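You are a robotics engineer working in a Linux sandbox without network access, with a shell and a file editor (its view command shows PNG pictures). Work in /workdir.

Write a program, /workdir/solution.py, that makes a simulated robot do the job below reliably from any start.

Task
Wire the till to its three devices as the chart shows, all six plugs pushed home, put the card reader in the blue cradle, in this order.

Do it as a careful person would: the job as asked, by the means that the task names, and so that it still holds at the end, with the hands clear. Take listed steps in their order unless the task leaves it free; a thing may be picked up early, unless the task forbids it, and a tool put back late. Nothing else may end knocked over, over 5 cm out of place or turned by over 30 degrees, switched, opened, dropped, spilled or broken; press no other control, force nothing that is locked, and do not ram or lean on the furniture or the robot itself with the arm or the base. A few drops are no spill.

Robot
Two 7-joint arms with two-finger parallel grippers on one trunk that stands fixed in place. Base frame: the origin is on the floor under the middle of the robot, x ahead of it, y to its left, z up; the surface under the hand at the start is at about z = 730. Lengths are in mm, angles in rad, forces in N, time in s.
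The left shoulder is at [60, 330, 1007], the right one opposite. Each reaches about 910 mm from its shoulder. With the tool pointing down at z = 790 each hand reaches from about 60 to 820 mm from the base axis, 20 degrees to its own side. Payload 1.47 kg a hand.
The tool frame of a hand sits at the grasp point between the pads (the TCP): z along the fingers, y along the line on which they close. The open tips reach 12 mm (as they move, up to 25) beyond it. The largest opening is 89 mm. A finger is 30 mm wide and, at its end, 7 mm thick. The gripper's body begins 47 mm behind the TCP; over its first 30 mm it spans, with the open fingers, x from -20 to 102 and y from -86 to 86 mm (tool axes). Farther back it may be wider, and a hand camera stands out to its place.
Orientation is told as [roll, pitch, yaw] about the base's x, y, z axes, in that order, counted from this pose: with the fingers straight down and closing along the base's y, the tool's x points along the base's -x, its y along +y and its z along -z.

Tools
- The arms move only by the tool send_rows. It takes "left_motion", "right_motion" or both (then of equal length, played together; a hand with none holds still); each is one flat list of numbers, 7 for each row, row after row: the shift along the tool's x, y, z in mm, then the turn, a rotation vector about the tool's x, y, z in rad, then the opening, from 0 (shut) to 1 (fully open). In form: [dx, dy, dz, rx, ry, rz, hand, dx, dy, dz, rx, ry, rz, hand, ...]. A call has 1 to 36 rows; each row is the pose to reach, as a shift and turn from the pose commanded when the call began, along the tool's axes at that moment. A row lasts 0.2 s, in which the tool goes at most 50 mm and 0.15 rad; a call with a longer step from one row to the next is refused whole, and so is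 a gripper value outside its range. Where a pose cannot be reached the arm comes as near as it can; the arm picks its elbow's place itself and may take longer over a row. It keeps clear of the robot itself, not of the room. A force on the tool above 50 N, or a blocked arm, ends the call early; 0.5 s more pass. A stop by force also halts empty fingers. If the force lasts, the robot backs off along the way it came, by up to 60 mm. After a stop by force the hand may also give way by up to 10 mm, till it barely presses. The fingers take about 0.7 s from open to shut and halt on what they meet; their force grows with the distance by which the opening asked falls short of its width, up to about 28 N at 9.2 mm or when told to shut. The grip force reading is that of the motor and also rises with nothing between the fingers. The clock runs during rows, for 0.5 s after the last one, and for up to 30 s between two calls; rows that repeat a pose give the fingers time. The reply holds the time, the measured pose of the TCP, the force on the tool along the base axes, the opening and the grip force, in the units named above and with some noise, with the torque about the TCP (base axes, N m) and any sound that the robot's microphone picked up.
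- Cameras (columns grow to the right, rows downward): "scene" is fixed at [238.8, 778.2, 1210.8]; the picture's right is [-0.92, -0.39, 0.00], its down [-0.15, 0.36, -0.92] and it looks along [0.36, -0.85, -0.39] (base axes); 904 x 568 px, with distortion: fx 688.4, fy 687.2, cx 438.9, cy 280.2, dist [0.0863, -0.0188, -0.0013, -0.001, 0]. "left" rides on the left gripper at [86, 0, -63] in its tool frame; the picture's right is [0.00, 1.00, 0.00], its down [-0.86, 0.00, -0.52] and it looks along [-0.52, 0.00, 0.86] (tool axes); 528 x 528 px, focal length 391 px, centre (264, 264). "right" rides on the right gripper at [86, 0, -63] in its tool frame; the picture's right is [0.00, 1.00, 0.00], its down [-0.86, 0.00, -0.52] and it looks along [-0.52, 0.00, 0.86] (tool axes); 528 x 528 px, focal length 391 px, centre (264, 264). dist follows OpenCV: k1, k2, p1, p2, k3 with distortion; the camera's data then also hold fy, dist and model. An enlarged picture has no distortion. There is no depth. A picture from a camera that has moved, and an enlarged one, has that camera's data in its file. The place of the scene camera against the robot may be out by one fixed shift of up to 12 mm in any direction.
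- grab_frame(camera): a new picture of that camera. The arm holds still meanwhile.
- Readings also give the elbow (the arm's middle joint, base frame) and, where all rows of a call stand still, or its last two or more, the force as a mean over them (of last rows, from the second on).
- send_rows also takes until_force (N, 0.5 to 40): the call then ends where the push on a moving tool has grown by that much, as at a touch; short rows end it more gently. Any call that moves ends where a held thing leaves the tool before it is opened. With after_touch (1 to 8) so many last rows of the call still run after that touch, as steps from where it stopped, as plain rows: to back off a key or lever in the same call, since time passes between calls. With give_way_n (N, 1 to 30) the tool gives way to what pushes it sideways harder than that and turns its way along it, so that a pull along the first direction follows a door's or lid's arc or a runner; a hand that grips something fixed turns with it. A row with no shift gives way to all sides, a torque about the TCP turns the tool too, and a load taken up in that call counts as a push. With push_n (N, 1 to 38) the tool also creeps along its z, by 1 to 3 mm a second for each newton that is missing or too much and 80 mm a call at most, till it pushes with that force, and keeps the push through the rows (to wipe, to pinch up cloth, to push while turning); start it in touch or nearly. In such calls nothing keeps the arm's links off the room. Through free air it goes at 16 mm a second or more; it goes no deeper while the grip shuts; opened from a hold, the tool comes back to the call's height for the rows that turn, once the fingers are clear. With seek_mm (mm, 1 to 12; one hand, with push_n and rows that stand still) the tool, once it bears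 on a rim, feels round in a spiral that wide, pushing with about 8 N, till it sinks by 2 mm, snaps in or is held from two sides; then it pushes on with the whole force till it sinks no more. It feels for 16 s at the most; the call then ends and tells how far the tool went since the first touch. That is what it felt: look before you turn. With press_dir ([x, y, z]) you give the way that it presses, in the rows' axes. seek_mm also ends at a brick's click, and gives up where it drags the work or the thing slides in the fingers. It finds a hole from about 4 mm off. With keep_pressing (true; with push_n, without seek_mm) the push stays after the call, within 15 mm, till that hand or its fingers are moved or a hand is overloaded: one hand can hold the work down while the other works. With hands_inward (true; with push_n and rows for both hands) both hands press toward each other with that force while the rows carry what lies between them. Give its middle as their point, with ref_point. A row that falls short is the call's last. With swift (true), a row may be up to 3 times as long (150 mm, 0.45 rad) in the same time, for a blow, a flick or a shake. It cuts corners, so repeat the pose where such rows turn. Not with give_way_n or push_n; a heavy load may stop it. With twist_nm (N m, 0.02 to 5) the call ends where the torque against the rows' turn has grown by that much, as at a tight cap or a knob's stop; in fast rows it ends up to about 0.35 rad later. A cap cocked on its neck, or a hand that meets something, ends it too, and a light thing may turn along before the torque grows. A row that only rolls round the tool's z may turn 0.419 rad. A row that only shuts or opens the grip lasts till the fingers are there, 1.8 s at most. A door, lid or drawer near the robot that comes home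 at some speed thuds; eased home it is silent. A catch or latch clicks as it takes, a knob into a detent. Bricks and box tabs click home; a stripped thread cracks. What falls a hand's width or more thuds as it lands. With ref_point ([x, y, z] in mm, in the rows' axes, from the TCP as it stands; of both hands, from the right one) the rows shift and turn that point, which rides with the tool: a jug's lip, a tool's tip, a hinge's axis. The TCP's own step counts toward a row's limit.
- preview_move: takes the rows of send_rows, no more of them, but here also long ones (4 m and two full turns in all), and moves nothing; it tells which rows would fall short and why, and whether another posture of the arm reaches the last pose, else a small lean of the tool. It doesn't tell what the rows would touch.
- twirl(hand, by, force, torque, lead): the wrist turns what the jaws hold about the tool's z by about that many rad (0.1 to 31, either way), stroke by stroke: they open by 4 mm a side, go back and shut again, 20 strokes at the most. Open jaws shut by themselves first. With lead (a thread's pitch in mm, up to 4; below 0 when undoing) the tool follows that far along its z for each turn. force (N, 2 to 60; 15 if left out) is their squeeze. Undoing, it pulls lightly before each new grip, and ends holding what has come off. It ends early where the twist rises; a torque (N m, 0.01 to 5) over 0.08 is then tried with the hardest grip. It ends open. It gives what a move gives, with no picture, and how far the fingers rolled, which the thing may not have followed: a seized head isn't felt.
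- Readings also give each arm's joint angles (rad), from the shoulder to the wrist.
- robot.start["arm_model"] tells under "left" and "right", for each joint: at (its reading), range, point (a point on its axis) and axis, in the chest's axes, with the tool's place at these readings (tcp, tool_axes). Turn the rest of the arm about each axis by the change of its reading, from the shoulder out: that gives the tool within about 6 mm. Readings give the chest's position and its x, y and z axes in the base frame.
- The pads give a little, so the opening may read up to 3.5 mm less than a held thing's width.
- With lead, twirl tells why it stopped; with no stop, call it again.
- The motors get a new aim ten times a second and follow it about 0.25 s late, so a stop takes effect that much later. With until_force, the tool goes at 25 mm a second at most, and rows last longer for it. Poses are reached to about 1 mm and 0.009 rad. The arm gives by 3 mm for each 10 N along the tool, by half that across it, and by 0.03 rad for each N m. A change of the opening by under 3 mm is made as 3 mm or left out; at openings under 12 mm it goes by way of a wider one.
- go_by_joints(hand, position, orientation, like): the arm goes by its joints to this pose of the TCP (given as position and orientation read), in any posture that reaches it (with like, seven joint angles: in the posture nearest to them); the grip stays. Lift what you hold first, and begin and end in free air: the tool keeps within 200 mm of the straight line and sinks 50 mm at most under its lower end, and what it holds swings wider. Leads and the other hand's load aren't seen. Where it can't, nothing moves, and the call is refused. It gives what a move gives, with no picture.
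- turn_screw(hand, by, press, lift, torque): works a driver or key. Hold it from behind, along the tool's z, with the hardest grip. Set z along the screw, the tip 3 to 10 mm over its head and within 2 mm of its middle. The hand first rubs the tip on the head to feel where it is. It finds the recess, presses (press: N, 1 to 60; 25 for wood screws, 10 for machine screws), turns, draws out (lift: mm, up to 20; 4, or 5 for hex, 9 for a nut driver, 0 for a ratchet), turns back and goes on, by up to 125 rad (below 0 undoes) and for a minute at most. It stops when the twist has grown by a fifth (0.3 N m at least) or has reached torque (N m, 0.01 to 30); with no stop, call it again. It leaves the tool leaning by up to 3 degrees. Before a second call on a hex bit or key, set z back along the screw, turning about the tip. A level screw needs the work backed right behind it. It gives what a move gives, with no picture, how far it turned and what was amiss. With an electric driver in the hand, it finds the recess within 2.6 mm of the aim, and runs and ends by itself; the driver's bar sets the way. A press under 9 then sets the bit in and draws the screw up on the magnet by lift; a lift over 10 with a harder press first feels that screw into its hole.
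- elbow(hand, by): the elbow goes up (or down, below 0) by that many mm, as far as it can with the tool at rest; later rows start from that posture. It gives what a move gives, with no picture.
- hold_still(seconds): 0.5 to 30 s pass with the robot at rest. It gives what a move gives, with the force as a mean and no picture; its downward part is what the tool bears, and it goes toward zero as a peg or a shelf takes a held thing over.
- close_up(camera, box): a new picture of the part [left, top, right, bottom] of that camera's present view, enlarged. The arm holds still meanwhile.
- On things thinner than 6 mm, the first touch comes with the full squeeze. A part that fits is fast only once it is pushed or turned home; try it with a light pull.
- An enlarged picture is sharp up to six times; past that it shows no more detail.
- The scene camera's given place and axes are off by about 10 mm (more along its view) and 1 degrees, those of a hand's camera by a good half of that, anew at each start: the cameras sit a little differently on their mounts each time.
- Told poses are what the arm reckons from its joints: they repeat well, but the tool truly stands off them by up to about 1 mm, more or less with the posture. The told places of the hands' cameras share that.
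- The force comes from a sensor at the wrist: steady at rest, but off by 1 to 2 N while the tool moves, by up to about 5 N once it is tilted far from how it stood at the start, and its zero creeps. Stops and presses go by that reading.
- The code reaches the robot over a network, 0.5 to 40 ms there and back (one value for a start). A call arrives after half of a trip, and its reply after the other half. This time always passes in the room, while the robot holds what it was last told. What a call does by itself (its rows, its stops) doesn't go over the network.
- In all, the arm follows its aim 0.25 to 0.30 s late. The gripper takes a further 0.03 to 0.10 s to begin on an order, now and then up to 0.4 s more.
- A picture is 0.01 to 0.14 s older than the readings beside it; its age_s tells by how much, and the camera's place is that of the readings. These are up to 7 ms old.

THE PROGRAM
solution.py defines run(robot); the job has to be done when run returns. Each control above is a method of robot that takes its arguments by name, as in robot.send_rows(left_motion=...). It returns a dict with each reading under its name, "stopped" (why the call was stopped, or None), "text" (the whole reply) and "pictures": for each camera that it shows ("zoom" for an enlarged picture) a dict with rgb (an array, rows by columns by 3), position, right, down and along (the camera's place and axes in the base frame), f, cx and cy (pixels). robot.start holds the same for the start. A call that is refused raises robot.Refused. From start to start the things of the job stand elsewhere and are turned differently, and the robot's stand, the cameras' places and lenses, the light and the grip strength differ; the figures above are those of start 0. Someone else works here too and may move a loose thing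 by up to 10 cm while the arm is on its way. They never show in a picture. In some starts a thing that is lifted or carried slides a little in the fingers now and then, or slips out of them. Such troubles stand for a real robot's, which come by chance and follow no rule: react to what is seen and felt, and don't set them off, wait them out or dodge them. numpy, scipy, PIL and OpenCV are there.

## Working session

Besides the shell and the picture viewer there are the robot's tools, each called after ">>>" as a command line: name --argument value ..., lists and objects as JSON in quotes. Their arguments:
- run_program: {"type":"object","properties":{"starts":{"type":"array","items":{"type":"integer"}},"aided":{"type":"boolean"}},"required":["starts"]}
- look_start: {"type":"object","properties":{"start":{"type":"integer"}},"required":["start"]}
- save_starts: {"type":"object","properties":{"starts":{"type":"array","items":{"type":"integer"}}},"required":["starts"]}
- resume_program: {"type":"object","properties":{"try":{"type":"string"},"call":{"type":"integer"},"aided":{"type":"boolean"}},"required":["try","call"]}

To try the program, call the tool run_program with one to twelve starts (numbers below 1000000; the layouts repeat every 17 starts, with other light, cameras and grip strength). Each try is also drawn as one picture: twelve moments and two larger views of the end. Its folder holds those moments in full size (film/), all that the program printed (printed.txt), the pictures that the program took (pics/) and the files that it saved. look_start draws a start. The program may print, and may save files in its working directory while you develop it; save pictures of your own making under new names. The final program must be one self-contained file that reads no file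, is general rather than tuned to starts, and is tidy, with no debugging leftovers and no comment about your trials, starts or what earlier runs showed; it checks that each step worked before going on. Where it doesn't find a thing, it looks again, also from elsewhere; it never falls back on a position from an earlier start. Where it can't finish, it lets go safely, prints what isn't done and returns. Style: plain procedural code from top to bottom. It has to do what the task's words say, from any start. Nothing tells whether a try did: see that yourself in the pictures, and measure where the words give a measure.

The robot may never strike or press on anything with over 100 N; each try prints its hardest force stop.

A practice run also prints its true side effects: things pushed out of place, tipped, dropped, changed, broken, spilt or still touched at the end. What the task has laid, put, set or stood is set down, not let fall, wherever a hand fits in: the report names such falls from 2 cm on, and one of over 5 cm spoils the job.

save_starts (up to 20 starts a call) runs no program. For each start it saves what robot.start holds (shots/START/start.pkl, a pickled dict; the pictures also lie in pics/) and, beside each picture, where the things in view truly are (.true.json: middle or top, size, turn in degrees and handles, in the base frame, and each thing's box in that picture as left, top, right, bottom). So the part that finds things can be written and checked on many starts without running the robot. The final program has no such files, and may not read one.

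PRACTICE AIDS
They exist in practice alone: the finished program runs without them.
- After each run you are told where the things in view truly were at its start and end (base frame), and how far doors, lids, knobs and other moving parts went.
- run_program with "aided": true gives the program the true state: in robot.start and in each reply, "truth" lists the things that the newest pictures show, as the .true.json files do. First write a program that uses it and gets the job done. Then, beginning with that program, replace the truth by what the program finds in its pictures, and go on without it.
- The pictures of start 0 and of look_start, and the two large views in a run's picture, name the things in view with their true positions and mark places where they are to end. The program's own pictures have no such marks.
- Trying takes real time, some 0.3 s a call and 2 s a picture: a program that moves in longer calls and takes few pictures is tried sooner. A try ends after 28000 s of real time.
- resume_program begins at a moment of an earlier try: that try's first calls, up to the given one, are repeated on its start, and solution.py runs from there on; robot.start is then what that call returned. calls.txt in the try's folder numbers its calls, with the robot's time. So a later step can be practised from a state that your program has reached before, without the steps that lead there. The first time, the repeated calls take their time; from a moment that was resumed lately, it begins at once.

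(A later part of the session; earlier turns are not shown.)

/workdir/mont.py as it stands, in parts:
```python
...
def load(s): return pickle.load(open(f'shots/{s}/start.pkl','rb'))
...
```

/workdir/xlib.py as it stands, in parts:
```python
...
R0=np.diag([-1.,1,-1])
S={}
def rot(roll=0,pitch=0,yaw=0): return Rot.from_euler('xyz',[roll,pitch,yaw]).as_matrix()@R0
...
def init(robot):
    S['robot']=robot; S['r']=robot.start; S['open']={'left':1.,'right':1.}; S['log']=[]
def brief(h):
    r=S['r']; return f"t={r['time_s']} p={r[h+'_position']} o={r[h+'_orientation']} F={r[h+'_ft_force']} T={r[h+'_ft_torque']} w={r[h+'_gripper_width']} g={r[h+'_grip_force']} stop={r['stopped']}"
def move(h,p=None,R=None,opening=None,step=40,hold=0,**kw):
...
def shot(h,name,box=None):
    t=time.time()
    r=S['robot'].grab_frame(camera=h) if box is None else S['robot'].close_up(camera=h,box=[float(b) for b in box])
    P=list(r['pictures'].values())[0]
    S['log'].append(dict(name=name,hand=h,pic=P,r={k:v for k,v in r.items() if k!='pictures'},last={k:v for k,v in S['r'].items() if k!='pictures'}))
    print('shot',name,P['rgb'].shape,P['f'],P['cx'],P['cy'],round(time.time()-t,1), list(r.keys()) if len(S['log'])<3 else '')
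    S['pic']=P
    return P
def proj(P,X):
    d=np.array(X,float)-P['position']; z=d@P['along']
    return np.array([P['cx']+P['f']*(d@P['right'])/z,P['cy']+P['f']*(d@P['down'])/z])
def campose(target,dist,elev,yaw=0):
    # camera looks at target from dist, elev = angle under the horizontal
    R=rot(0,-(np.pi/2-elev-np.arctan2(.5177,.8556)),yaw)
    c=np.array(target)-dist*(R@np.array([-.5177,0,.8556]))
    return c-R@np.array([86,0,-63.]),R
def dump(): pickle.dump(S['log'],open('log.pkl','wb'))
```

>>> run_program --starts '[0]' --aided true

```text
start 0: the program ran to its end; ended at 48 s after 47 calls; force stops 0; side effects: none; picture: runs/002_start0/film.png
truly, at the start (base frame, mm): blue lead middle [467.0, 225.0, 733.0]; blue plug middle [561.0, 318.0, 737.0], turned -88.0 degrees; blue plug middle [566.0, 138.0, 737.0], turned -88.0 degrees; yellow lead middle [422.0, 53.0, 734.0]; yellow plug middle [501.0, 181.0, 738.0], turned -79.0 degrees; yellow plug middle [544.0, -35.0, 737.0], turned -79.0 degrees; red lead middle [442.0, -166.0, 733.0]; red plug middle [568.0, -125.0, 737.0], turned -115.0 degrees; red plug middle [491.0, -288.0, 737.0], turned -115.0 degrees; card reader middle [613.0, -397.0, 744.0], turned -63.0 degrees; blue cradle top [743.0, -165.0, 760.0], turned -90.0 degrees
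truly, at the end (base frame, mm): blue lead middle [467.0, 225.0, 733.0]; blue plug middle [561.0, 318.0, 737.0], turned -88.0 degrees; blue plug middle [566.0, 138.0, 737.0], turned -88.0 degrees; yellow lead middle [422.0, 53.0, 734.0]; yellow plug middle [501.0, 181.0, 738.0], turned -79.0 degrees; yellow plug middle [544.0, -35.0, 737.0], turned -79.0 degrees; red lead middle [442.0, -166.0, 733.0]; red plug middle [568.0, -125.0, 737.0], turned -115.0 degrees; red plug middle [491.0, -288.0, 737.0], turned -115.0 degrees; card reader middle [613.0, -397.0, 744.0], turned -63.0 degrees; blue cradle top [743.0, -165.0, 760.0], turned -90.0 degrees; party balloon pack middle [547.0, -540.0, 787.0], turned -88.0 degrees; party whistle pack middle [613.0, -540.0, 787.0], turned -88.0 degrees
g=0.1 stop=None pics [] 2.7
left move [537.4 372.9 828.8] 5 t=23.9 p=[562.9, 349.4, 879.5] o=[-0.144, -0.028, -0.67] F=[0.5, -0.1, 0.7] T=[0.04, 0.07, -0.01] w=88.9 g=0.0 stop=None pics [] 0.6
shot plug (528, 528, 3) 391.0 264.0 264.0 1.4 
shot plugz (528, 528, 3) 1474.6 264.0 264.0 0.5 
left move [ 400.  250. 1000.] 6 t=26.5 p=[400.6, 250.3, 999.9] o=[-0.002, -0.002, 0.005] F=[-0.1, -0.4, 0.6] T=[0.06, -0.01, 0.0] w=88.9 g=0.0 stop=None pics [] 2.5
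right move [582.5 -27.5 919.3] 8 t=30.4 p=[568.8, -43.9, 925.1] o=[-0.003, 0.485, 0.173] F=[0.2, 0.1, 0.6] T=[-0.01, -0.01, 0.0] w=88.9 g=0.1 stop=None pics [] 4.1
right move [582.5 -27.5 839.3] 3 t=31.3 p=[571.4, -39.5, 895.7] o=[-0.007, 0.496, 0.181] F=[0.1, 0.1, 0.5] T=[-0.01, -0.03, 0.0] w=88.9 g=0.0 stop=None pics [] 1.9
shot plug (528, 528, 3) 391.0 264.0 264.0 0.8 
shot plugz (528, 528, 3) 1474.6 264.0 264.0 0.6 
right move [533.4 -93.8 908.8] 12 t=34.9 p=[541.7, -81.4, 906.0] o=[0.101, -0.225, 1.11] F=[0.0, -0.1, 0.1] T=[-0.01, 0.01, 0.0] w=88.9 g=0.1 stop=None pics [] 5.1
right move [533.4 -93.8 828.8] 3 t=36.4 p=[542.0, -82.9, 902.7] o=[0.099, -0.231, 1.112] F=[-0.2, -0.2, 0.1] T=[0.02, -0.03, 0.0] w=88.9 g=0.1 stop=None pics [] 1.5
shot plug (528, 528, 3) 391.0 264.0 264.0 1.8 
shot plugz (528, 528, 3) 1474.6 264.0 264.0 0.5 
right move [ 400. -250. 1000.] 9 t=38.8 p=[399.9, -250.9, 1000.8] o=[0.005, -0.002, 0.002] F=[0.2, -0.1, 0.3] T=[0.0, 0.02, -0.01] w=88.9 g=0.0 stop=None pics [] 2.8
right move [ 603.5 -141.6  919.3] 7 t=40.8 p=[603.9, -141.7, 918.2] o=[-0.005, 0.529, -0.436] F=[0.2, 0.2, 0.0] T=[-0.04, 0.01, 0.0] w=88.9 g=0.1 stop=None pics [] 2.0
right move [ 603.5 -141.6  839.3] 2 t=41.8 p=[603.3, -140.9, 839.3] o=[-0.005, 0.529, -0.436] F=[-0.2, 0.3, 0.2] T=[-0.05, -0.05, 0.01] w=88.9 g=0.0 stop=None pics [] 1.4
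shot plug (528, 528, 3) 391.0 264.0 264.0 1.3 
shot plugz (528, 528, 3) 1474.6 264.0 264.0 0.6 
right move [ 524.9 -166.3  908.8] 12 t=44.8 p=[524.4, -166.9, 909.2] o=[-0.002, -0.42, 0.761] F=[-0.3, -0.2, -0.1] T=[0.02, -0.04, 0.0] w=88.9 g=0.0 stop=None pics [] 3.1
right move [ 524.9 -166.3  828.8] 3 t=45.9 p=[524.9, -165.5, 828.2] o=[0.0, -0.419, 0.758] F=[0.0, 0.2, 0.3] T=[-0.03, 0.0, -0.02] w=88.9 g=0.1 stop=None pics [] 1.2
shot plug (528, 528, 3) 391.0 264.0 264.0 0.9 
shot plugz (528, 528, 3) 1474.6 264.0 264.0 0.6 
right move [ 400. -250. 1000.] 7 t=47.9 p=[400.0, -250.9, 1000.5] o=[-0.002, 0.0, 0.007] F=[0.2, -0.4, 0.3] T=[0.03, 0.05, 0.0] w=88.9 g=0.0 stop=None pics [] 2.0
```

```bash
cd /workdir; ls runs/002_start0 runs/002_start0/pics | head -40; head -60 runs/002_start0/printed.txt | cut -c1-220; head -5 runs/002_start0/calls.txt | cut -c1-300
cat > showlog.py <<'E'
import pickle,sys,cv2,numpy as np
L=pickle.load(open(sys.argv[1],'rb'))
sel=[l for l in L if any(l['name'].startswith(a) for a in sys.argv[4:])]
n=int(sys.argv[3])
ims=[]
for l in sel:
    im=l['pic']['rgb'][::-1,::-1].copy(); im=cv2.resize(im,(528,528)); cv2.putText(im,l['name'],(5,20),0,.6,(255,0,255),2); ims.append(im)
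while len(ims)%n: ims.append(ims[0]*0)
cv2.imwrite(sys.argv[2],np.vstack([np.hstack(ims[i:i+n]) for i in range(0,len(ims),n)])[:,:,::-1])
E
python3 showlog.py runs/002_start0/log.pkl v/a.png 4 sock;python3 showlog.py runs/002_start0/log.pkl v/b.png 4 plug
```

```text
runs/002_start0:
calls.txt
film
film.png
log.pkl
pics
printed.txt
solution.py

runs/002_start0/pics:
000_left.json
000_left.png
000_right.json
000_right.png
000_scene.json
000_scene.png
002_right.json
002_right.png
003_zoom.json
003_zoom.png
005_right.json
005_right.png
006_zoom.json
006_zoom.png
008_right.json
008_right.png
009_zoom.json
009_zoom.png
013_left.json
013_left.png
014_zoom.json
014_zoom.png
016_left.json
016_left.png
017_zoom.json
017_zoom.png
020_left.json
020_left.png
021_zoom.json
021_zoom.png
right move [ 595.2 -275.   830.1] 8 t=2.3 p=[594.7, -274.5, 830.1] o=[0.002, -0.596, -0.003] F=[-0.6, 0.7, -0.1] T=[-0.06, -0.1, -0.03] w=88.9 g=0.0 stop=None pics [] 2.6
shot sock-275 (528, 528, 3) 391.0 264.0 264.0 1.1 ['stopped', 'text', 'taken', 'truth', 'pictures']
shot sockz-275 (528, 528, 3) 1172.9 264.0 264.0 0.7 ['stopped', 'text', '3.00 times; it has an f, cx and cy of its own', 'truth', 'pictures']
right move [ 595.2 -165.   830.1] 3 t=3.5 p=[595.1, -165.9, 829.6] o=[-0.007, -0.587, 0.005] F=[-0.2, -0.3, -0.4] T=[0.01, -0.05, 0.02] w=88.9 g=0.1 stop=None pics [] 1.2
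shot sock-165 (528, 528, 3) 391.0 264.0 264.0 1.0 
shot sockz-165 (528, 528, 3) 1172.9 264.0 264.0 0.6 
right move [595.2 -70.  830.1] 3 t=4.8 p=[595.9, -69.6, 831.0] o=[0.009, -0.59, -0.003] F=[0.0, -0.6, 0.1] T=[0.07, 0.02, 0.04] w=88.9 g=0.1 stop=None pics [] 1.6
shot sock-70 (528, 528, 3) 391.0 264.0 264.0 0.9 
shot sockz-70 (528, 528, 3) 1172.9 264.0 264.0 0.6 
right move [ 400. -250. 1000.] 8 t=7.0 p=[399.6, -248.9, 1000.6] o=[0.004, -0.007, 0.0] F=[-0.1, 0.0, 0.1] T=[0.0, -0.02, 0.0] w=88.9 g=0.1 stop=None pics [] 2.3
left move [595.2  20.  830.1] 8 t=9.3 p=[594.8, 19.9, 830.3] o=[0.0, -0.586, -0.003] F=[1.1, -0.3, 2.7] T=[0.03, 0.36, 0.03] w=88.9 g=0.0 stop=None pics [] 3.2
shot sock20 (528, 528, 3) 391.0 264.0 264.0 1.0 
shot sockz20 (528, 528, 3) 1172.9 264.0 264.0 0.6 
left move [595.2 110.  830.1] 3 t=10.6 p=[594.6, 109.8, 830.1] o=[0.002, -0.597, 0.004] F=[0.6, -0.8, 2.7] T=[0.1, 0.33, 0.07] w=88.9 g=0.1 stop=None pics [] 1.5
shot sock110 (528, 528, 3) 391.0 264.0 264.0 0.9 
shot sockz110 (528, 528, 3) 1172.9 264.0 264.0 0.7 
left move [595.2 320.  830.1] 6 t=13.2 p=[596.5, 319.8, 829.0] o=[0.002, -0.592, 0.002] F=[1.1, -0.4, 2.6] T=[0.05, 0.35, 0.04] w=88.9 g=0.0 stop=None pics [] 2.7
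shot sock320 (528, 528, 3) 391.0 264.0 264.0 1.9 
shot sockz320 (528, 528, 3) 1172.9 264.0 264.0 0.6 
left move [ 400.  250. 1000.] 7 t=16.3 p=[400.8, 252.3, 1000.9] o=[0.0, 0.0, -0.007] F=[0.0, 0.0, 0.3] T=[0.0, 0.0, 0.0] w=88.9 g=0.1 stop=None pics [] 3.5
time_s: 16.3
left_position: [400.8, 252.3, 1000.9]
left_orientation: [0.0, 0.0, -0.007]
left_ft_force: [0.0, 0.0, 0.3]
left_ft_torque: [0.0, 0.0, 0.0]
left_gripper_width: 88.9
left_grip_force: 0.1
left_joint angles: [-0.044, -0.443, 0.229, 2.358, 0.105, 1.218, -3.021]
left_elbow: [-19.1, 314.9, 1293.8]
right_position: [399.6, -249.0, 1000.5]
right_orientation: [-0.002, 0.003, 0.0]
right_ft_force: [-0.1, 0.1, 0.1]
right_ft_torque: [-0.02, -0.03, 0.0]
right_gripper_width: 88.9
right_grip_force: 0.1
right_joint angles: [1.428, -0.806, -0.906, 2.314, -0.609, 1.433, -2.339]
right_elbow: [73.9, -523.0, 1233.0]
left joints allow a turn about the tool's z of: [0.175, -6.283]
chest position: [-0.1, 0.1, 1007.0]
chest axes: [[1.0, 0.0, 0.0], [0.0, 1.0, 0.0], [0.0, 0.0, 1.0]]
left move [600.2 319.4 919.3] 6 t=18.8 p=[599.0, 319.5, 920.5] o=[-0.004, 0.527, 0.033] F=[-0.2, -0.3, -1.2] T=[0.04, 0.07, -0.02] w=88.9 g=0.1 stop=None pics [] 2.6
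left move [600.2 319.4 839.3] 3 t=20.1 p=[599.4, 319.9, 838.2] o=[-0.005, 0.529, 0.032] F=[-0.5, -0.1, -0.8] T=[0.01, 0.0, 0.0] w=88.9 g=0.0 stop=None pics [] 2.4
shot plug (528, 528, 3) 391.0 264.0 264.0 0.9 
shot plugz (528, 528, 3) 1474.6 264.0 264.0 0.6 
left move [537.4 372.9 908.8] 12 t=23.2 p=[562.9, 349.4, 879.4] o=[-0.144, -0.028, -0.67] F=[0.5, -0.2, 0.8] T=[0.05, 0.06, -0.01] w=88.9 g=0.1 stop=None pics [] 2.7
left move [537.4 372.9 828.8] 5 t=23.9 p=[562.9, 349.4, 879.5] o=[-0.144, -0.028, -0.67] F=[0.5, -0.1, 0.7] T=[0.04, 0.07, -0.01] w=88.9 g=0.0 stop=None pics [] 0.6
shot plug (528, 528, 3) 391.0 264.0 264.0 1.4 
shot plugz (528, 528, 3) 1474.6 264.0 264.0 0.5 
left move [ 400.  250. 1000.] 6 t=26.5 p=[400.6, 250.3, 999.9] o=[-0.002, -0.002, 0.005] F=[-0.1, -0.4, 0.6] T=[0.06, -0.01, 0.0] w=88.9 g=0.0 stop=None pics [] 2.5
right move [582.5 -27.5 919.3] 8 t=30.4 p=[568.8, -43.9, 925.1] o=[-0.003, 0.485, 0.173] F=[0.2, 0.1, 0.6] T=[-0.01, -0.01, 0.0] w=88.9 g=0.1 stop=None pics [] 4.1
right move [582.5 -27.5 839.3] 3 t=31.3 p=[571.4, -39.5, 895.7] o=[-0.007, 0.496, 0.181] F=[0.1, 0.1, 0.5] T=[-0.01, -0.03, 0.0] w=88.9 g=0.0 stop=None pics [] 1.9
shot plug (528, 528, 3) 391.0 264.0 264.0 0.8 
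shot plugz (528, 528, 3) 1474.6 264.0 264.0 0.6 
right move [533.4 -93.8 908.8] 12 t=34.9 p=[541.7, -81.4, 906.0] o=[0.101, -0.225, 1.11] F=[0.0, -0.1, 0.1] T=[-0.01, 0.01, 0.0] w=88.9 g=0.1 stop=None pics [] 5.1
right move [533.4 -93.8 828.8] 3 t=36.4 p=[542.0, -82.9, 902.7] o=[0.099, -0.231, 1.112] F=[-0.2, -0.2, 0.1] T=[0.02, -0.03, 0.0] w=88.9 g=0.1 stop=None pics [] 1.5
shot plug (528, 528, 3) 391.0 264.0 264.0 1.8 
shot plugz (528, 528, 3) 1474.6 264.0 264.0 0.5 
right move [ 400. -250. 1000.] 9 t=38.8 p=[399.9, -250.9, 1000.8] o=[0.005, -0.002, 0.002] F=[0.2, -0.1, 0.3] T=[0.0, 0.02, -0.01] w=88.9 g=0.0 stop=None pics [] 2.8
right move [ 603.5 -141.6  919.3] 7 t=40.8 p=[603.9, -141.7, 918.2] o=[-0.005, 0.529, -0.436] F=[0.2, 0.2, 0.0] T=[-0.04, 0.01, 0.0] w=88.9 g=0.1 stop=None pics [] 2.0
right move [ 603.5 -141.6  839.3] 2 t=41.8 p=[603.3, -140.9, 839.3] o=[-0.005, 0.529, -0.436] F=[-0.2, 0.3, 0.2] T=[-0.05, -0.05, 0.01] w=88.9 g=0.0 stop=None pics [] 1.4
1 2.3 s send_rows
2 2.3 s grab_frame
3 2.3 s close_up
4 3.5 s send_rows
5 3.5 s grab_frame
```

View /workdir/v/a.png

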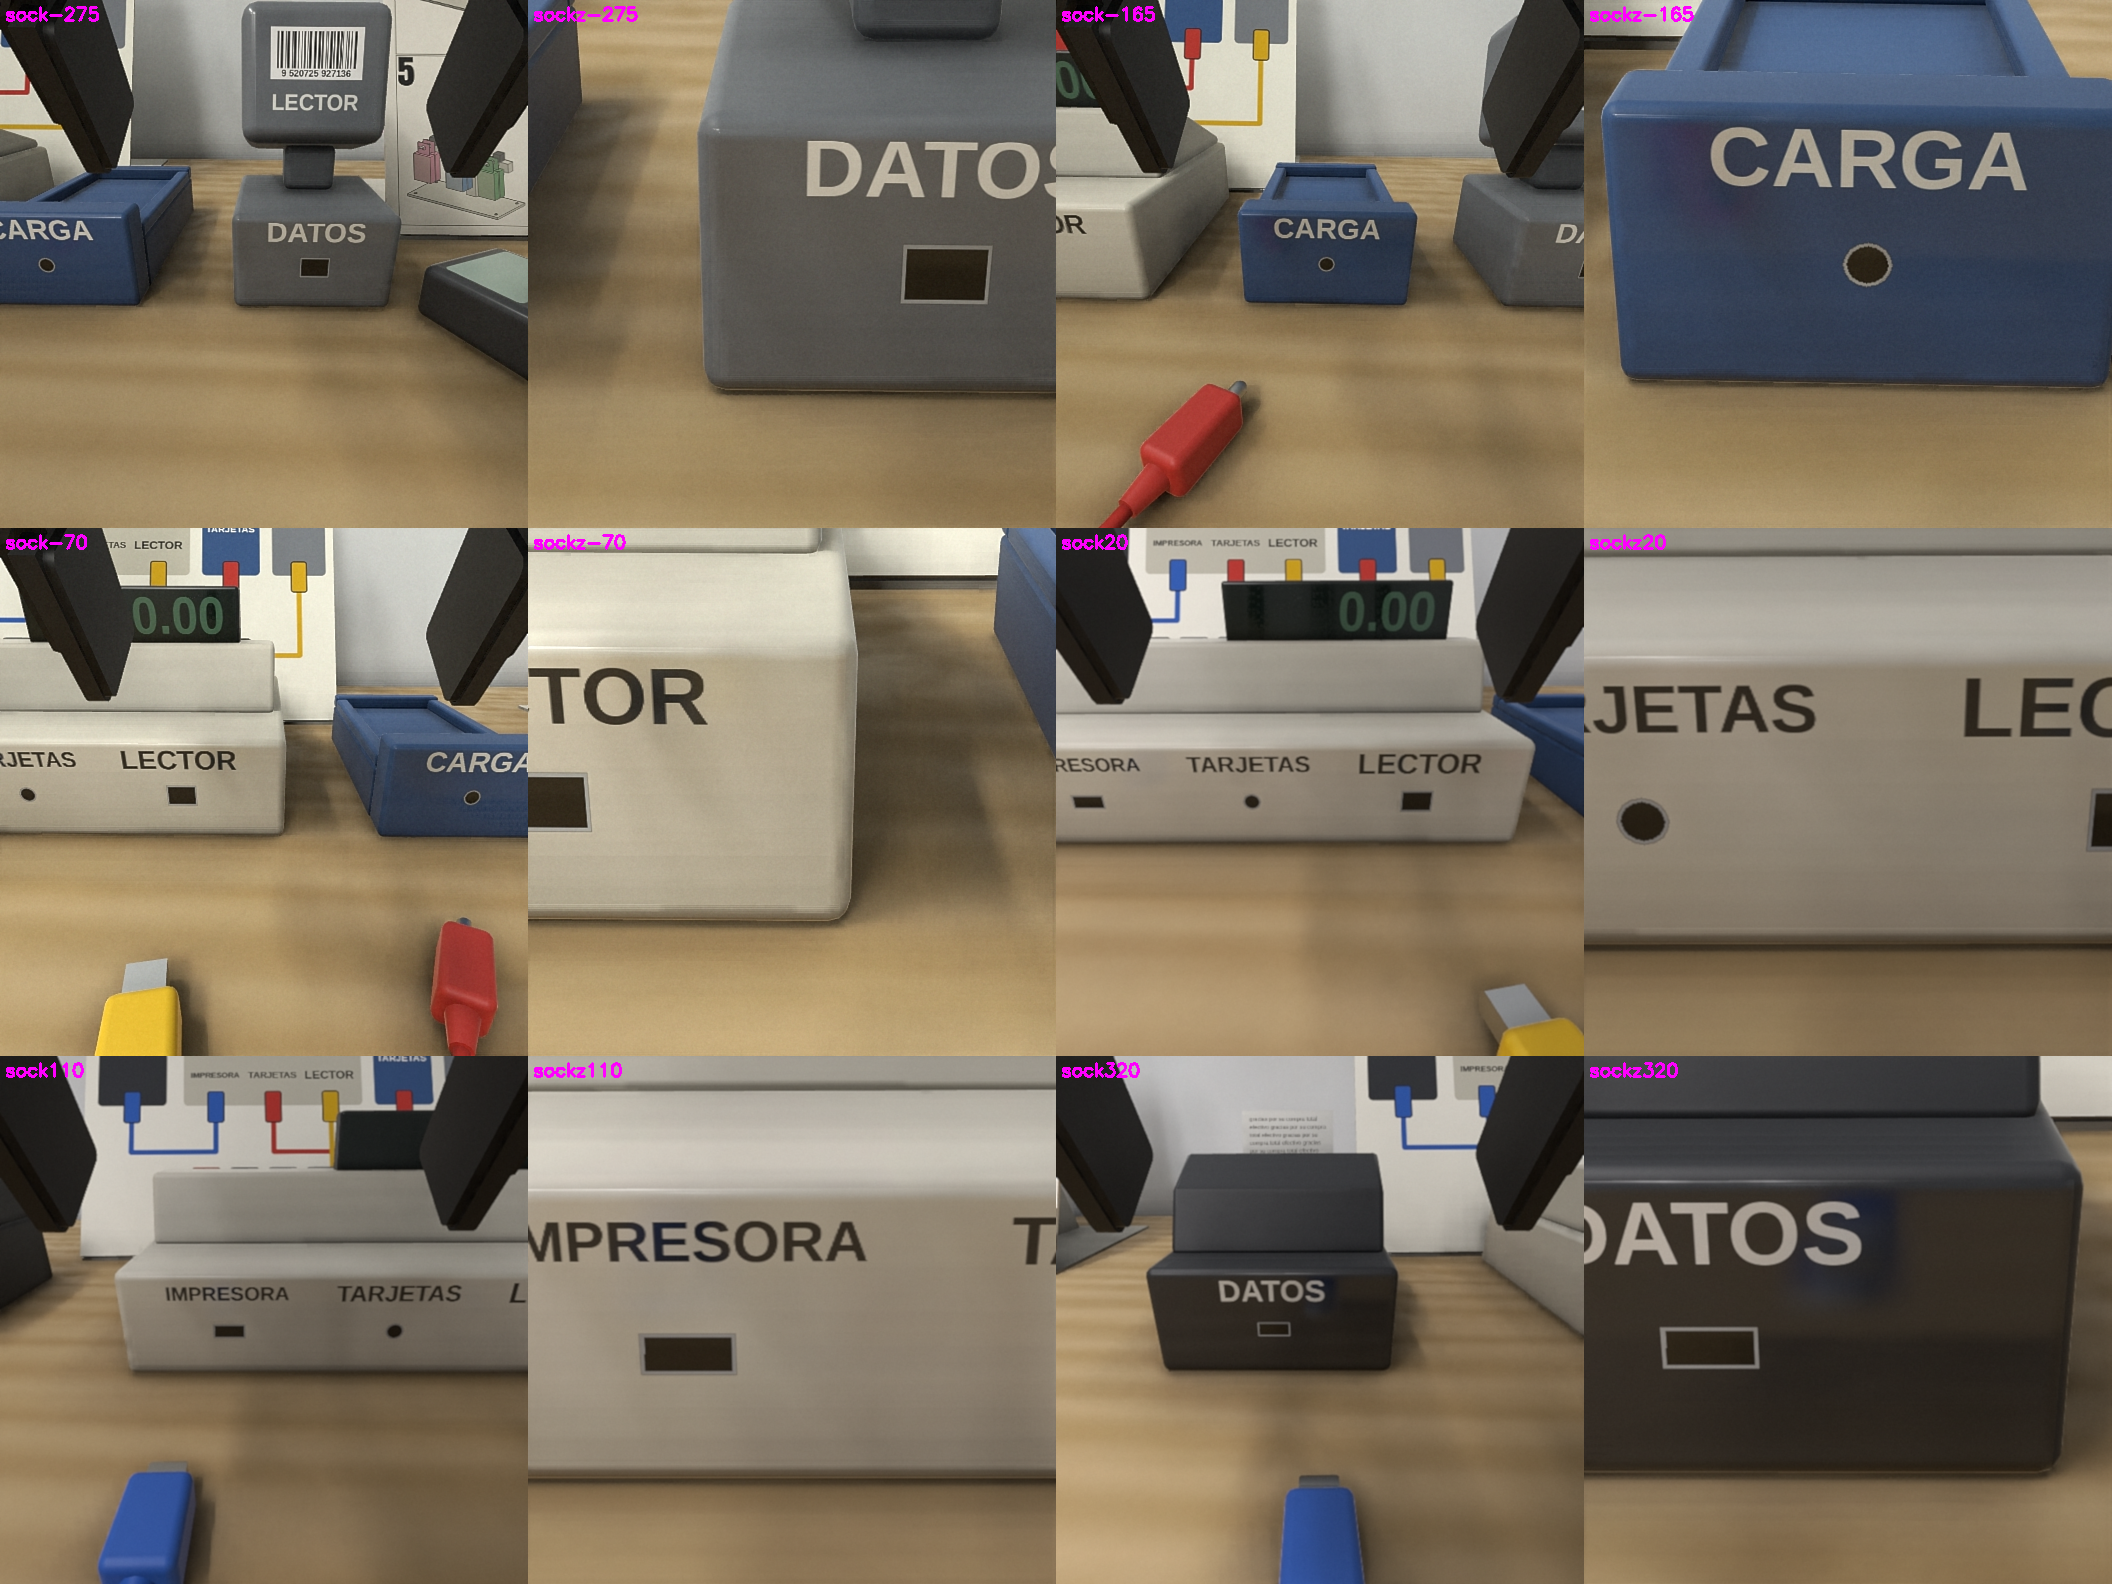

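View /workdir/v/b.png

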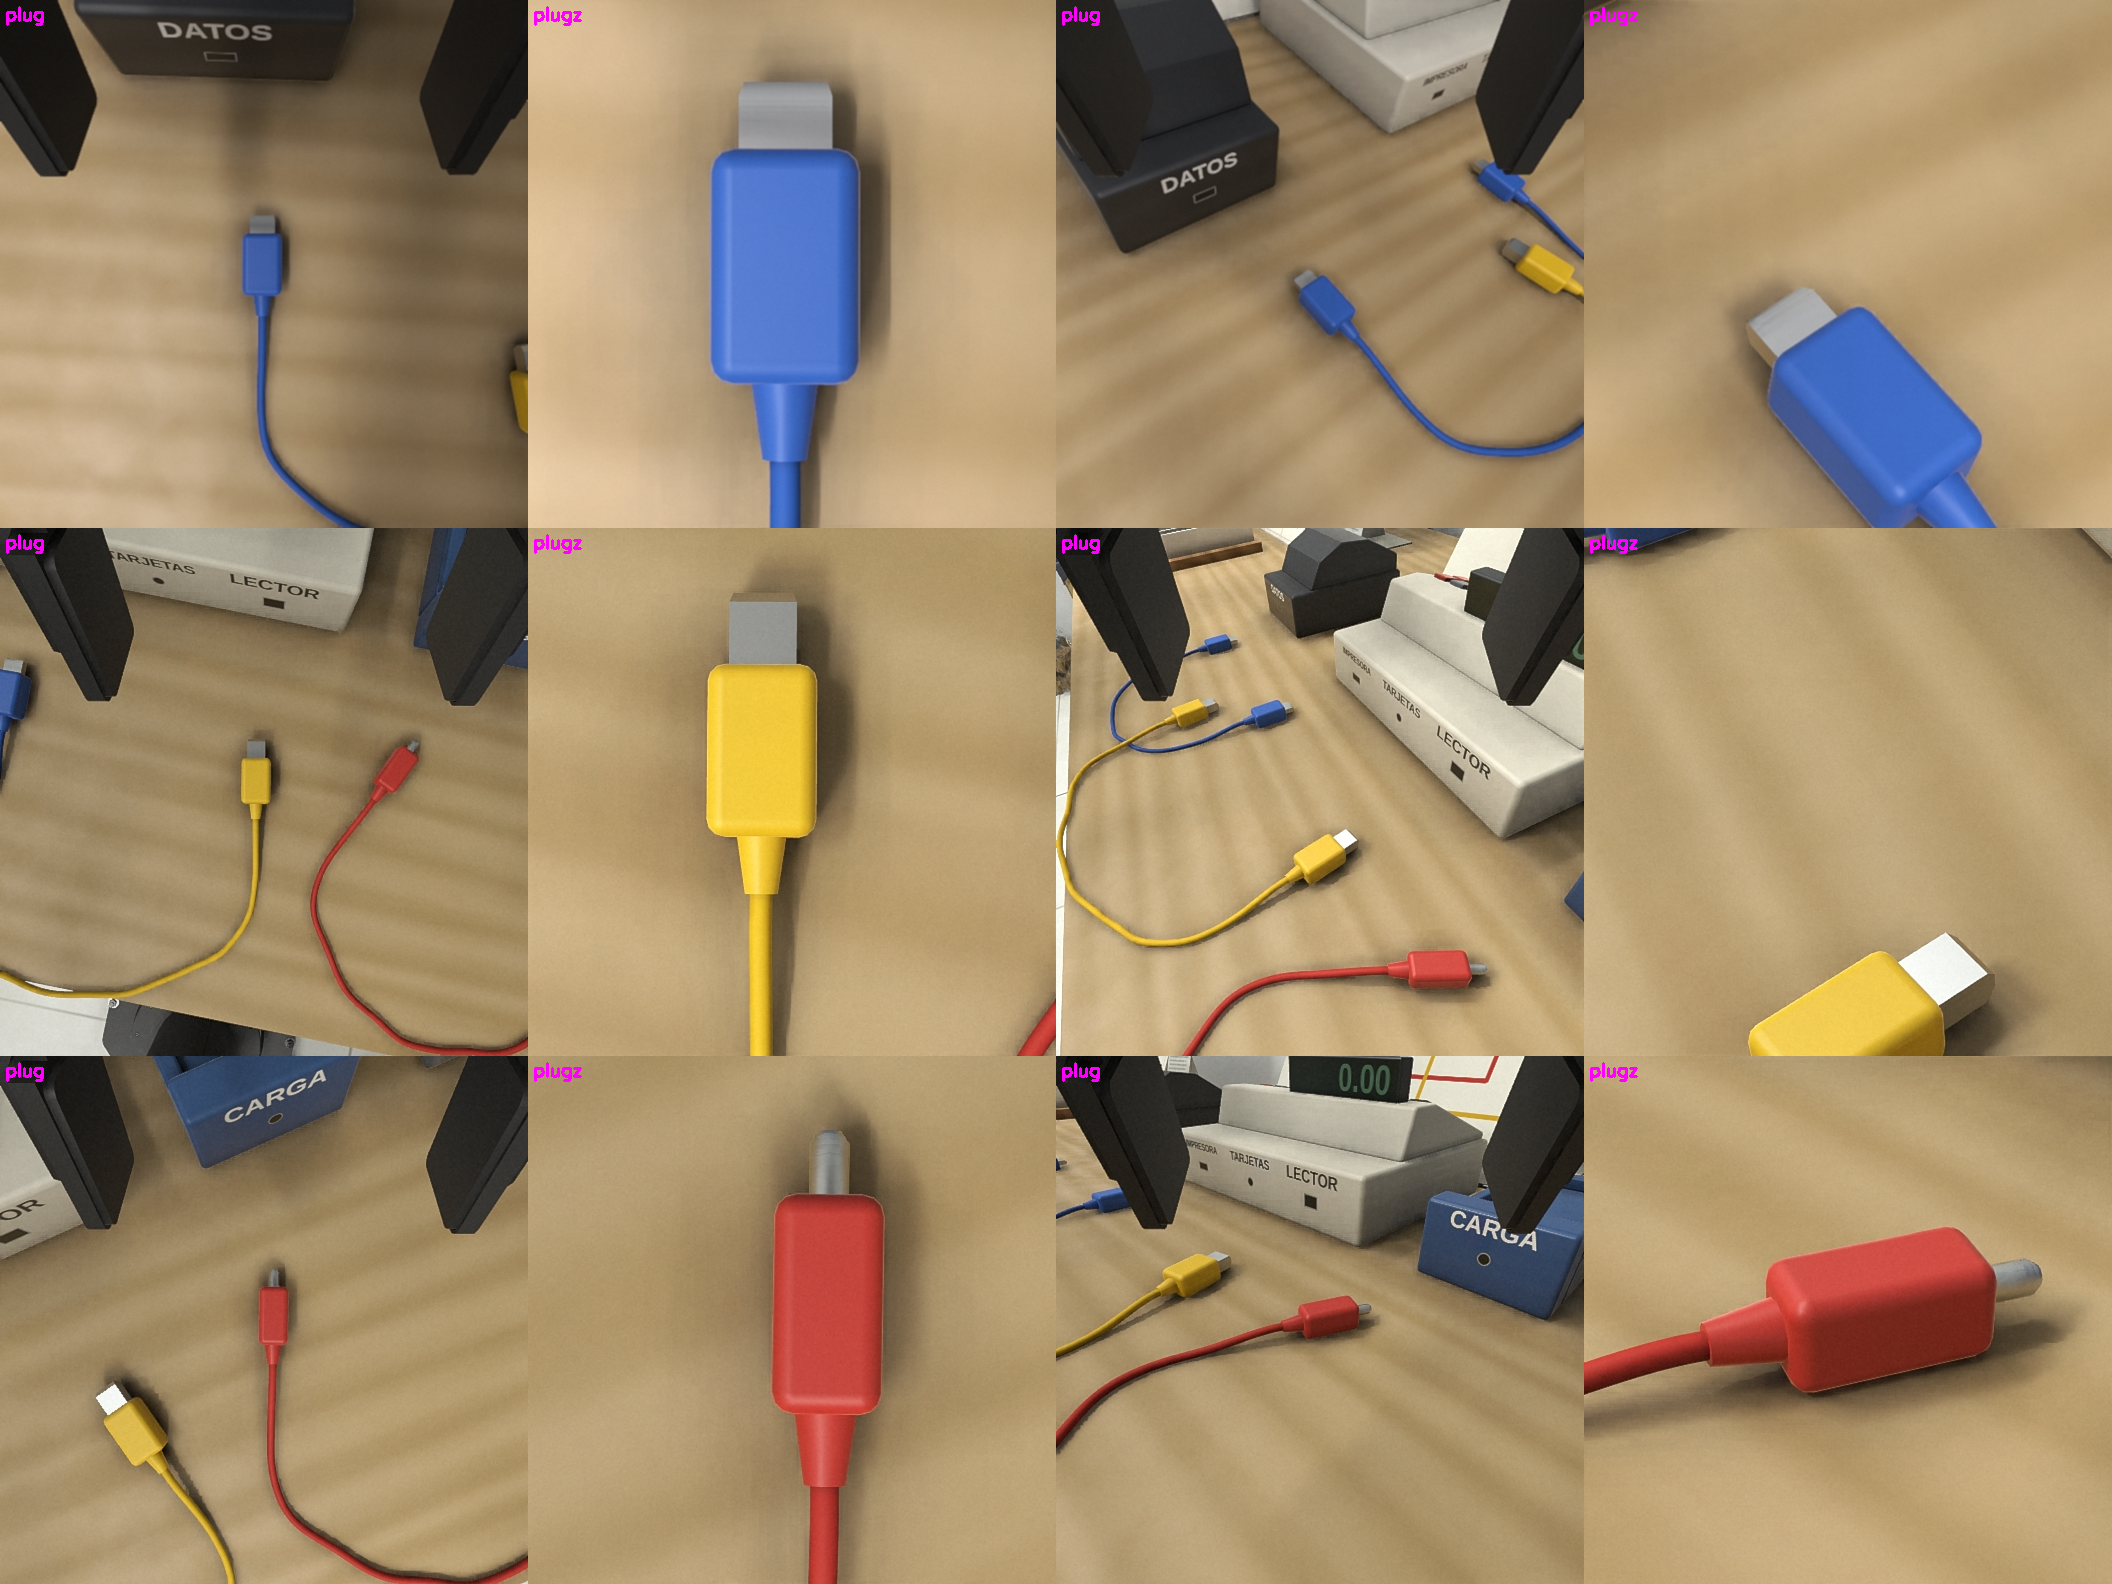

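```bash
cd /workdir; python3 -c "
import pickle,numpy as np
for s in range(17):
    d=pickle.load(open(f'shots/{s}/start.pkl','rb'))
    print(s,d['left_position'][1],d['left_joint angles'],d['right_position'][1],d['right_joint angles'])
L=pickle.load(open('runs/002_start0/log.pkl','rb'))
for l in L[::2]:
    h=l['hand'];r=l['last'];print(h,r[h+'_position'],r[h+'_orientation'],r[h+'_joint angles'],r[h+'_elbow'], [t for t in r['text'].split('\n') if not t.startswith(('left_','right_','chest','time'))])
print(L[0]['r']['text']); print(L[1]['r']['text']); print({k:v for k,v in L[1]['pic'].items() if k!='rgb'})
print(L[0]['last'].keys())
"
```

```text
0 171.1 [0.686, -0.265, -0.25, 2.133, -0.068, 1.265, -2.677] -223.7 [1.353, -0.627, -0.771, 2.119, -0.424, 1.508, -2.426]
1 47.8 [0.593, -0.155, 0.106, 1.85, 0.016, 1.443, -2.45] -227.2 [1.346, -0.648, -0.778, 2.161, -0.44, 1.484, -2.421]
2 593.6 [-0.894, -0.267, 0.15, 1.984, 0.04, 1.421, 2.386] -184.2 [1.438, -0.483, -0.824, 1.997, -0.349, 1.489, -2.436]
3 161.7 [0.696, -0.243, -0.244, 2.075, -0.059, 1.302, -2.667] -291.2 [1.215, -0.295, -0.998, 2.007, -0.258, 1.306, -2.836]
4 116.4 [0.473, -0.122, 0.028, 1.934, 0.003, 1.332, -2.641] -208.2 [1.391, -0.559, -0.778, 2.016, -0.384, 1.546, -2.438]
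5 135.7 [1.044, -0.403, -0.367, 1.965, -0.141, 1.555, -2.435] -219.0 [1.375, -0.6, -0.764, 2.037, -0.403, 1.564, -2.433]
6 216.9 [1.145, -0.714, -0.449, 2.105, -0.286, 1.693, -2.382] -97.1 [0.532, -0.077, 0.002, 1.911, 0.0, 1.309, -2.606]
7 574.1 [-0.737, -0.269, 0.07, 2.025, 0.021, 1.382, 2.473] -167.6 [1.11, -0.539, -0.436, 2.1, -0.22, 1.538, -2.403]
8 126.7 [1.065, -0.4, -0.389, 2.084, -0.15, 1.431, -2.417] -244.2 [1.634, -0.721, -0.944, 1.923, -0.569, 1.679, -2.379]
9 253.4 [1.459, -0.805, -0.761, 2.063, -0.527, 1.702, -2.34] -124.5 [1.023, -0.372, -0.344, 1.965, -0.122, 1.527, -2.435]
10 133.3 [1.066, -0.417, -0.393, 2.066, -0.157, 1.466, -2.419] -217.4 [1.367, -0.602, -0.778, 2.094, -0.41, 1.506, -2.428]
11 565.1 [-0.693, -0.258, 0.056, 1.932, 0.014, 1.468, 2.501] -249.3 [1.585, -0.778, -0.958, 2.073, -0.611, 1.581, -2.354]
12 187.9 [0.675, -0.311, -0.265, 2.173, -0.084, 1.272, -2.693] -127.3 [1.07, -0.403, -0.396, 2.089, -0.152, 1.428, -2.419]
13 214.5 [1.1, -0.319, -0.679, 1.934, -0.199, 1.461, -2.674] -162.8 [1.487, -0.412, -0.878, 2.012, -0.318, 1.41, -2.438]
14 224.3 [1.482, -0.679, -0.803, 2.018, -0.471, 1.628, -2.367] -117.0 [0.956, -0.335, -0.288, 1.923, -0.094, 1.541, -2.454]
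15 619.9 [-0.963, -0.267, 0.131, 1.993, 0.035, 1.414, 2.3] -170.6 [1.468, -0.438, -0.853, 1.995, -0.33, 1.449, -2.435]
16 81.2 [0.737, -0.243, -0.07, 1.995, -0.017, 1.388, -2.47] -251.6 [1.323, -0.714, -0.714, 2.072, -0.445, 1.641, -2.431]
right [594.7, -274.5, 830.1] [0.002, -0.596, -0.003] [2.346, -0.412, -2.337, 2.257, -1.665, 0.223, -1.667] [192.0, -411.1, 1260.9] ["right joints allow a turn about the tool's z of: [4.712, -1.396]"]
right [595.1, -165.9, 829.6] [-0.007, -0.587, 0.005] [2.567, -0.487, -2.26, 2.185, -1.578, 0.443, -1.58] [222.0, -386.0, 1250.0] ["right joints allow a turn about the tool's z of: [4.538, -1.396]"]
right [595.9, -69.6, 831.0] [0.009, -0.59, -0.003] [2.772, -0.623, -2.206, 2.044, -1.55, 0.649, -1.508] [258.0, -361.1, 1226.9] ["right joints allow a turn about the tool's z of: [4.538, -1.571]"]
left [594.8, 19.9, 830.3] [0.0, -0.586, -0.003] [0.873, 0.483, -0.361, 2.023, -0.744, 0.22, -1.859] [190.2, 204.1, 1242.9] ["left joints allow a turn about the tool's z of: [1.396, -6.283]"]
left [594.6, 109.8, 830.1] [0.002, -0.597, 0.004] [0.848, 0.401, -0.515, 2.199, -0.857, 0.058, -1.871] [183.0, 230.1, 1259.0] ["left joints allow a turn about the tool's z of: [1.396, -6.283]"]
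left [596.5, 319.8, 829.0] [0.002, -0.592, 0.002] [0.154, 0.304, -0.309, 2.349, -1.047, -0.176, -2.166] [196.0, 325.0, 1272.0] ["left joints allow a turn about the tool's z of: [2.967, -6.283]"]
left [599.4, 319.9, 838.2] [-0.005, 0.529, 0.032] [-0.089, 0.853, 0.159, 1.15, -0.075, 1.674, -3.047] [315.1, 343.9, 1160.0] ["left joints allow a turn about the tool's z of: [0.0, -6.283]"]
left [562.9, 349.4, 879.5] [-0.144, -0.028, -0.67] [-1.066, 1.826, 2.059, 1.841, -1.548, 2.066, -3.06] [241.1, 561.1, 956.8] ['left hand out of reach, approached as far as the arm can: row 1 (row 1: joint 7 at its end (1 is at the shoulder); short by 12.0 mm and 0.122 rad)', "left joints allow a turn about the tool's z of: [0.0, -6.109]"]
right [571.4, -39.5, 895.7] [-0.007, 0.496, 0.181] [0.403, 1.211, 0.305, 0.347, -0.12, 2.068, -2.773] [322.0, -201.0, 1062.9] ['right hand out of reach, approached as far as the arm can: row 2 (row 2: the arm is stretched; short by 30.0 mm and 0.017 rad)', "right joints allow a turn about the tool's z of: [5.934, -0.349]"]
right [542.0, -82.9, 902.7] [0.099, -0.231, 1.112] [-0.635, 1.78, 2.023, 1.876, -1.562, 1.822, -3.058] [323.0, -465.0, 968.0] ['right hand out of reach, approached as far as the arm can: row 1 (row 1: joint 7 at its end (1 is at the shoulder); short by 23.0 mm and 0.105 rad)', "right joints allow a turn about the tool's z of: [6.109, 0.0]"]
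right [603.3, -140.9, 839.3] [-0.005, 0.529, -0.436] [-0.393, 1.559, 1.74, 1.054, -1.145, 1.944, -1.916] [349.9, -394.0, 1019.0] ["right joints allow a turn about the tool's z of: [5.236, -1.047]"]
right [524.9, -165.5, 828.2] [0.0, -0.419, 0.758] [-1.182, 1.672, 1.655, 2.344, -1.751, 1.316, -2.731] [219.2, -580.0, 982.0] ["right joints allow a turn about the tool's z of: [5.76, -0.349]"]
taken
3.00 times; it has an f, cx and cy of its own
{'position': array([ 487.4, -274.6,  834.2]), 'right': array([0.0019, 1.    , 0.001 ]), 'down': array([ 0.4182, -0.0018,  0.9083]), 'along': array([ 0.9083, -0.0013, -0.4182]), 'f': 1172.9, 'cx': 264.0, 'cy': 264.0, 'age_s': 0.037}
dict_keys(['stopped', 'text', 'time_s', 'left_position', 'left_orientation', 'left_ft_force', 'left_ft_torque', 'left_gripper_width', 'left_grip_force', 'left_joint angles', 'left_elbow', 'right_position', 'right_orientation', 'right_ft_force', 'right_ft_torque', 'right_gripper_width', 'right_grip_force', 'right_joint angles', 'right_elbow', "right joints allow a turn about the tool's z of", 'chest position', 'chest axes', 'truth'])
```

```bash
cd /workdir; cat > kin.py <<'E'
from scipy.optimize import least_squares
def fk(model,q,chest=np.array([0,0,1007.])):
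    R=np.eye(3); t=np.zeros(3); pts=[]; axs=[]
    for a,p,d in zip(np.array(model['axis']),np.array(model['point']),np.array(q)-model['at']):
        pts.append(R@p+t+chest); axs.append(R@a)
        Q=cv2.Rodrigues(a*d)[0]
        t=t+R@(p-Q@p); R=R@Q
    return R@np.array(model['tcp'])+t+chest,R@np.array(model['tool_axes']).T,np.array(pts),np.array(axs)
def ik(model,p,R,seed):
    lim=np.array(model['range']); lo,hi=lim[:,0]+.05,lim[:,1]-.05
    def res(q):
        P,Q,pts,_=fk(model,q)
        return np.r_[P-p,300*cv2.Rodrigues(Q@R.T)[0].ravel(),.5*q[2],3*np.maximum(0,lo+.45-q),3*np.maximum(0,q-hi+.45),.01*max(0,1150-pts[3,2])]
    s=least_squares(res,np.clip(seed,lo+1e-3,hi-1e-3),bounds=(lo,hi),max_nfev=60)
    return s.x,np.linalg.norm(s.fun[:6]),np.linalg.norm(s.fun[6:])
def best_q(h,p,R,branch=None):
    model=S['robot'].start['arm_model'][h]; out=[]
    for b in ([branch] if branch else (-1,1)):
        for sw in (-.6,.6):
            q,e,c=ik(model,np.array(p,float),R,np.array([sw,0,-sw,2,0,1.3,2.4*b]))
            out.append((10*e+c+.3*(np.sign(q[6])!=np.sign(S['r'][h+'_joint angles'][6])),q))
    return min(out,key=lambda a:a[0])
def goj(h,p,R,branch=None):
    t=time.time(); c,q=best_q(h,p,R,branch); t1=time.time()
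    o=Rot.from_matrix(R@R0).as_euler('xyz')
    try: S['r']=S['robot'].go_by_joints(hand=h,position=[float(a) for a in p],orientation=[float(a) for a in o],like=[float(a) for a in q])
    except S['robot'].Refused as e: print('REFUSED',e); return move(h,p,R)
    print(h,'goj',np.round(p,1),round(c,2),np.round(q,2),S['r'][h+'_joint angles'],brief(h),round(t1-t,1),round(time.time()-t1,1))
E
cat > x2.py <<'E'
def run(robot):
    init(robot)
    goj('left',[330,540,1060],rot(0,0,0))
    for h,s in (('right',-1),('left',1)):
        for y,el,yaw,dist in ((380,38,0,350),(300,58,20,360),(220,36,-22,330),(120,50,-8,340),(20,34,-20,350),(100,36,18,350)):
            p,R=campose([690,s*y+50,765],dist,np.radians(el),s*np.radians(yaw))
            goj(h,p,R)
            shot(h,f'sv{h}{y}')
            move(h,hold=1)
            shot(h,f'sw{h}{y}')
        goj(h,[330,540*s,1060],rot(0,0,0))
    P=robot.start['pictures']['scene']
    p=np.array([520,200,950.]); d=p-P['position']; yaw=np.arctan2(d[1],d[0])+np.pi/2
    for dy in (0,np.pi/2):
        goj('left',p,rot(0,0,yaw+dy))
        for o in (1,.22):
            move('left',opening=o,hold=4)
            c=proj(P,p+[0,0,80]); shot('scene','grip',[c[0]-150,c[1]-150,c[0]+150,c[1]+150])
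    goj('left',[330,540,1060],rot(0,0,0))
    for tg,el,yaw,dist in (([720,-265,790],30,50,300),([720,-265,790],30,-50,300),([743,-200,760],75,0,260),([743,-165,760],50,-40,260)):
        p,R=campose(tg,dist,np.radians(el),np.radians(yaw)); goj('right',p,R); move('right',hold=1); shot('right','geo')
    dump()
E
cat xlib.py kin.py x2.py > solution.py
```

```text
(no output)
```

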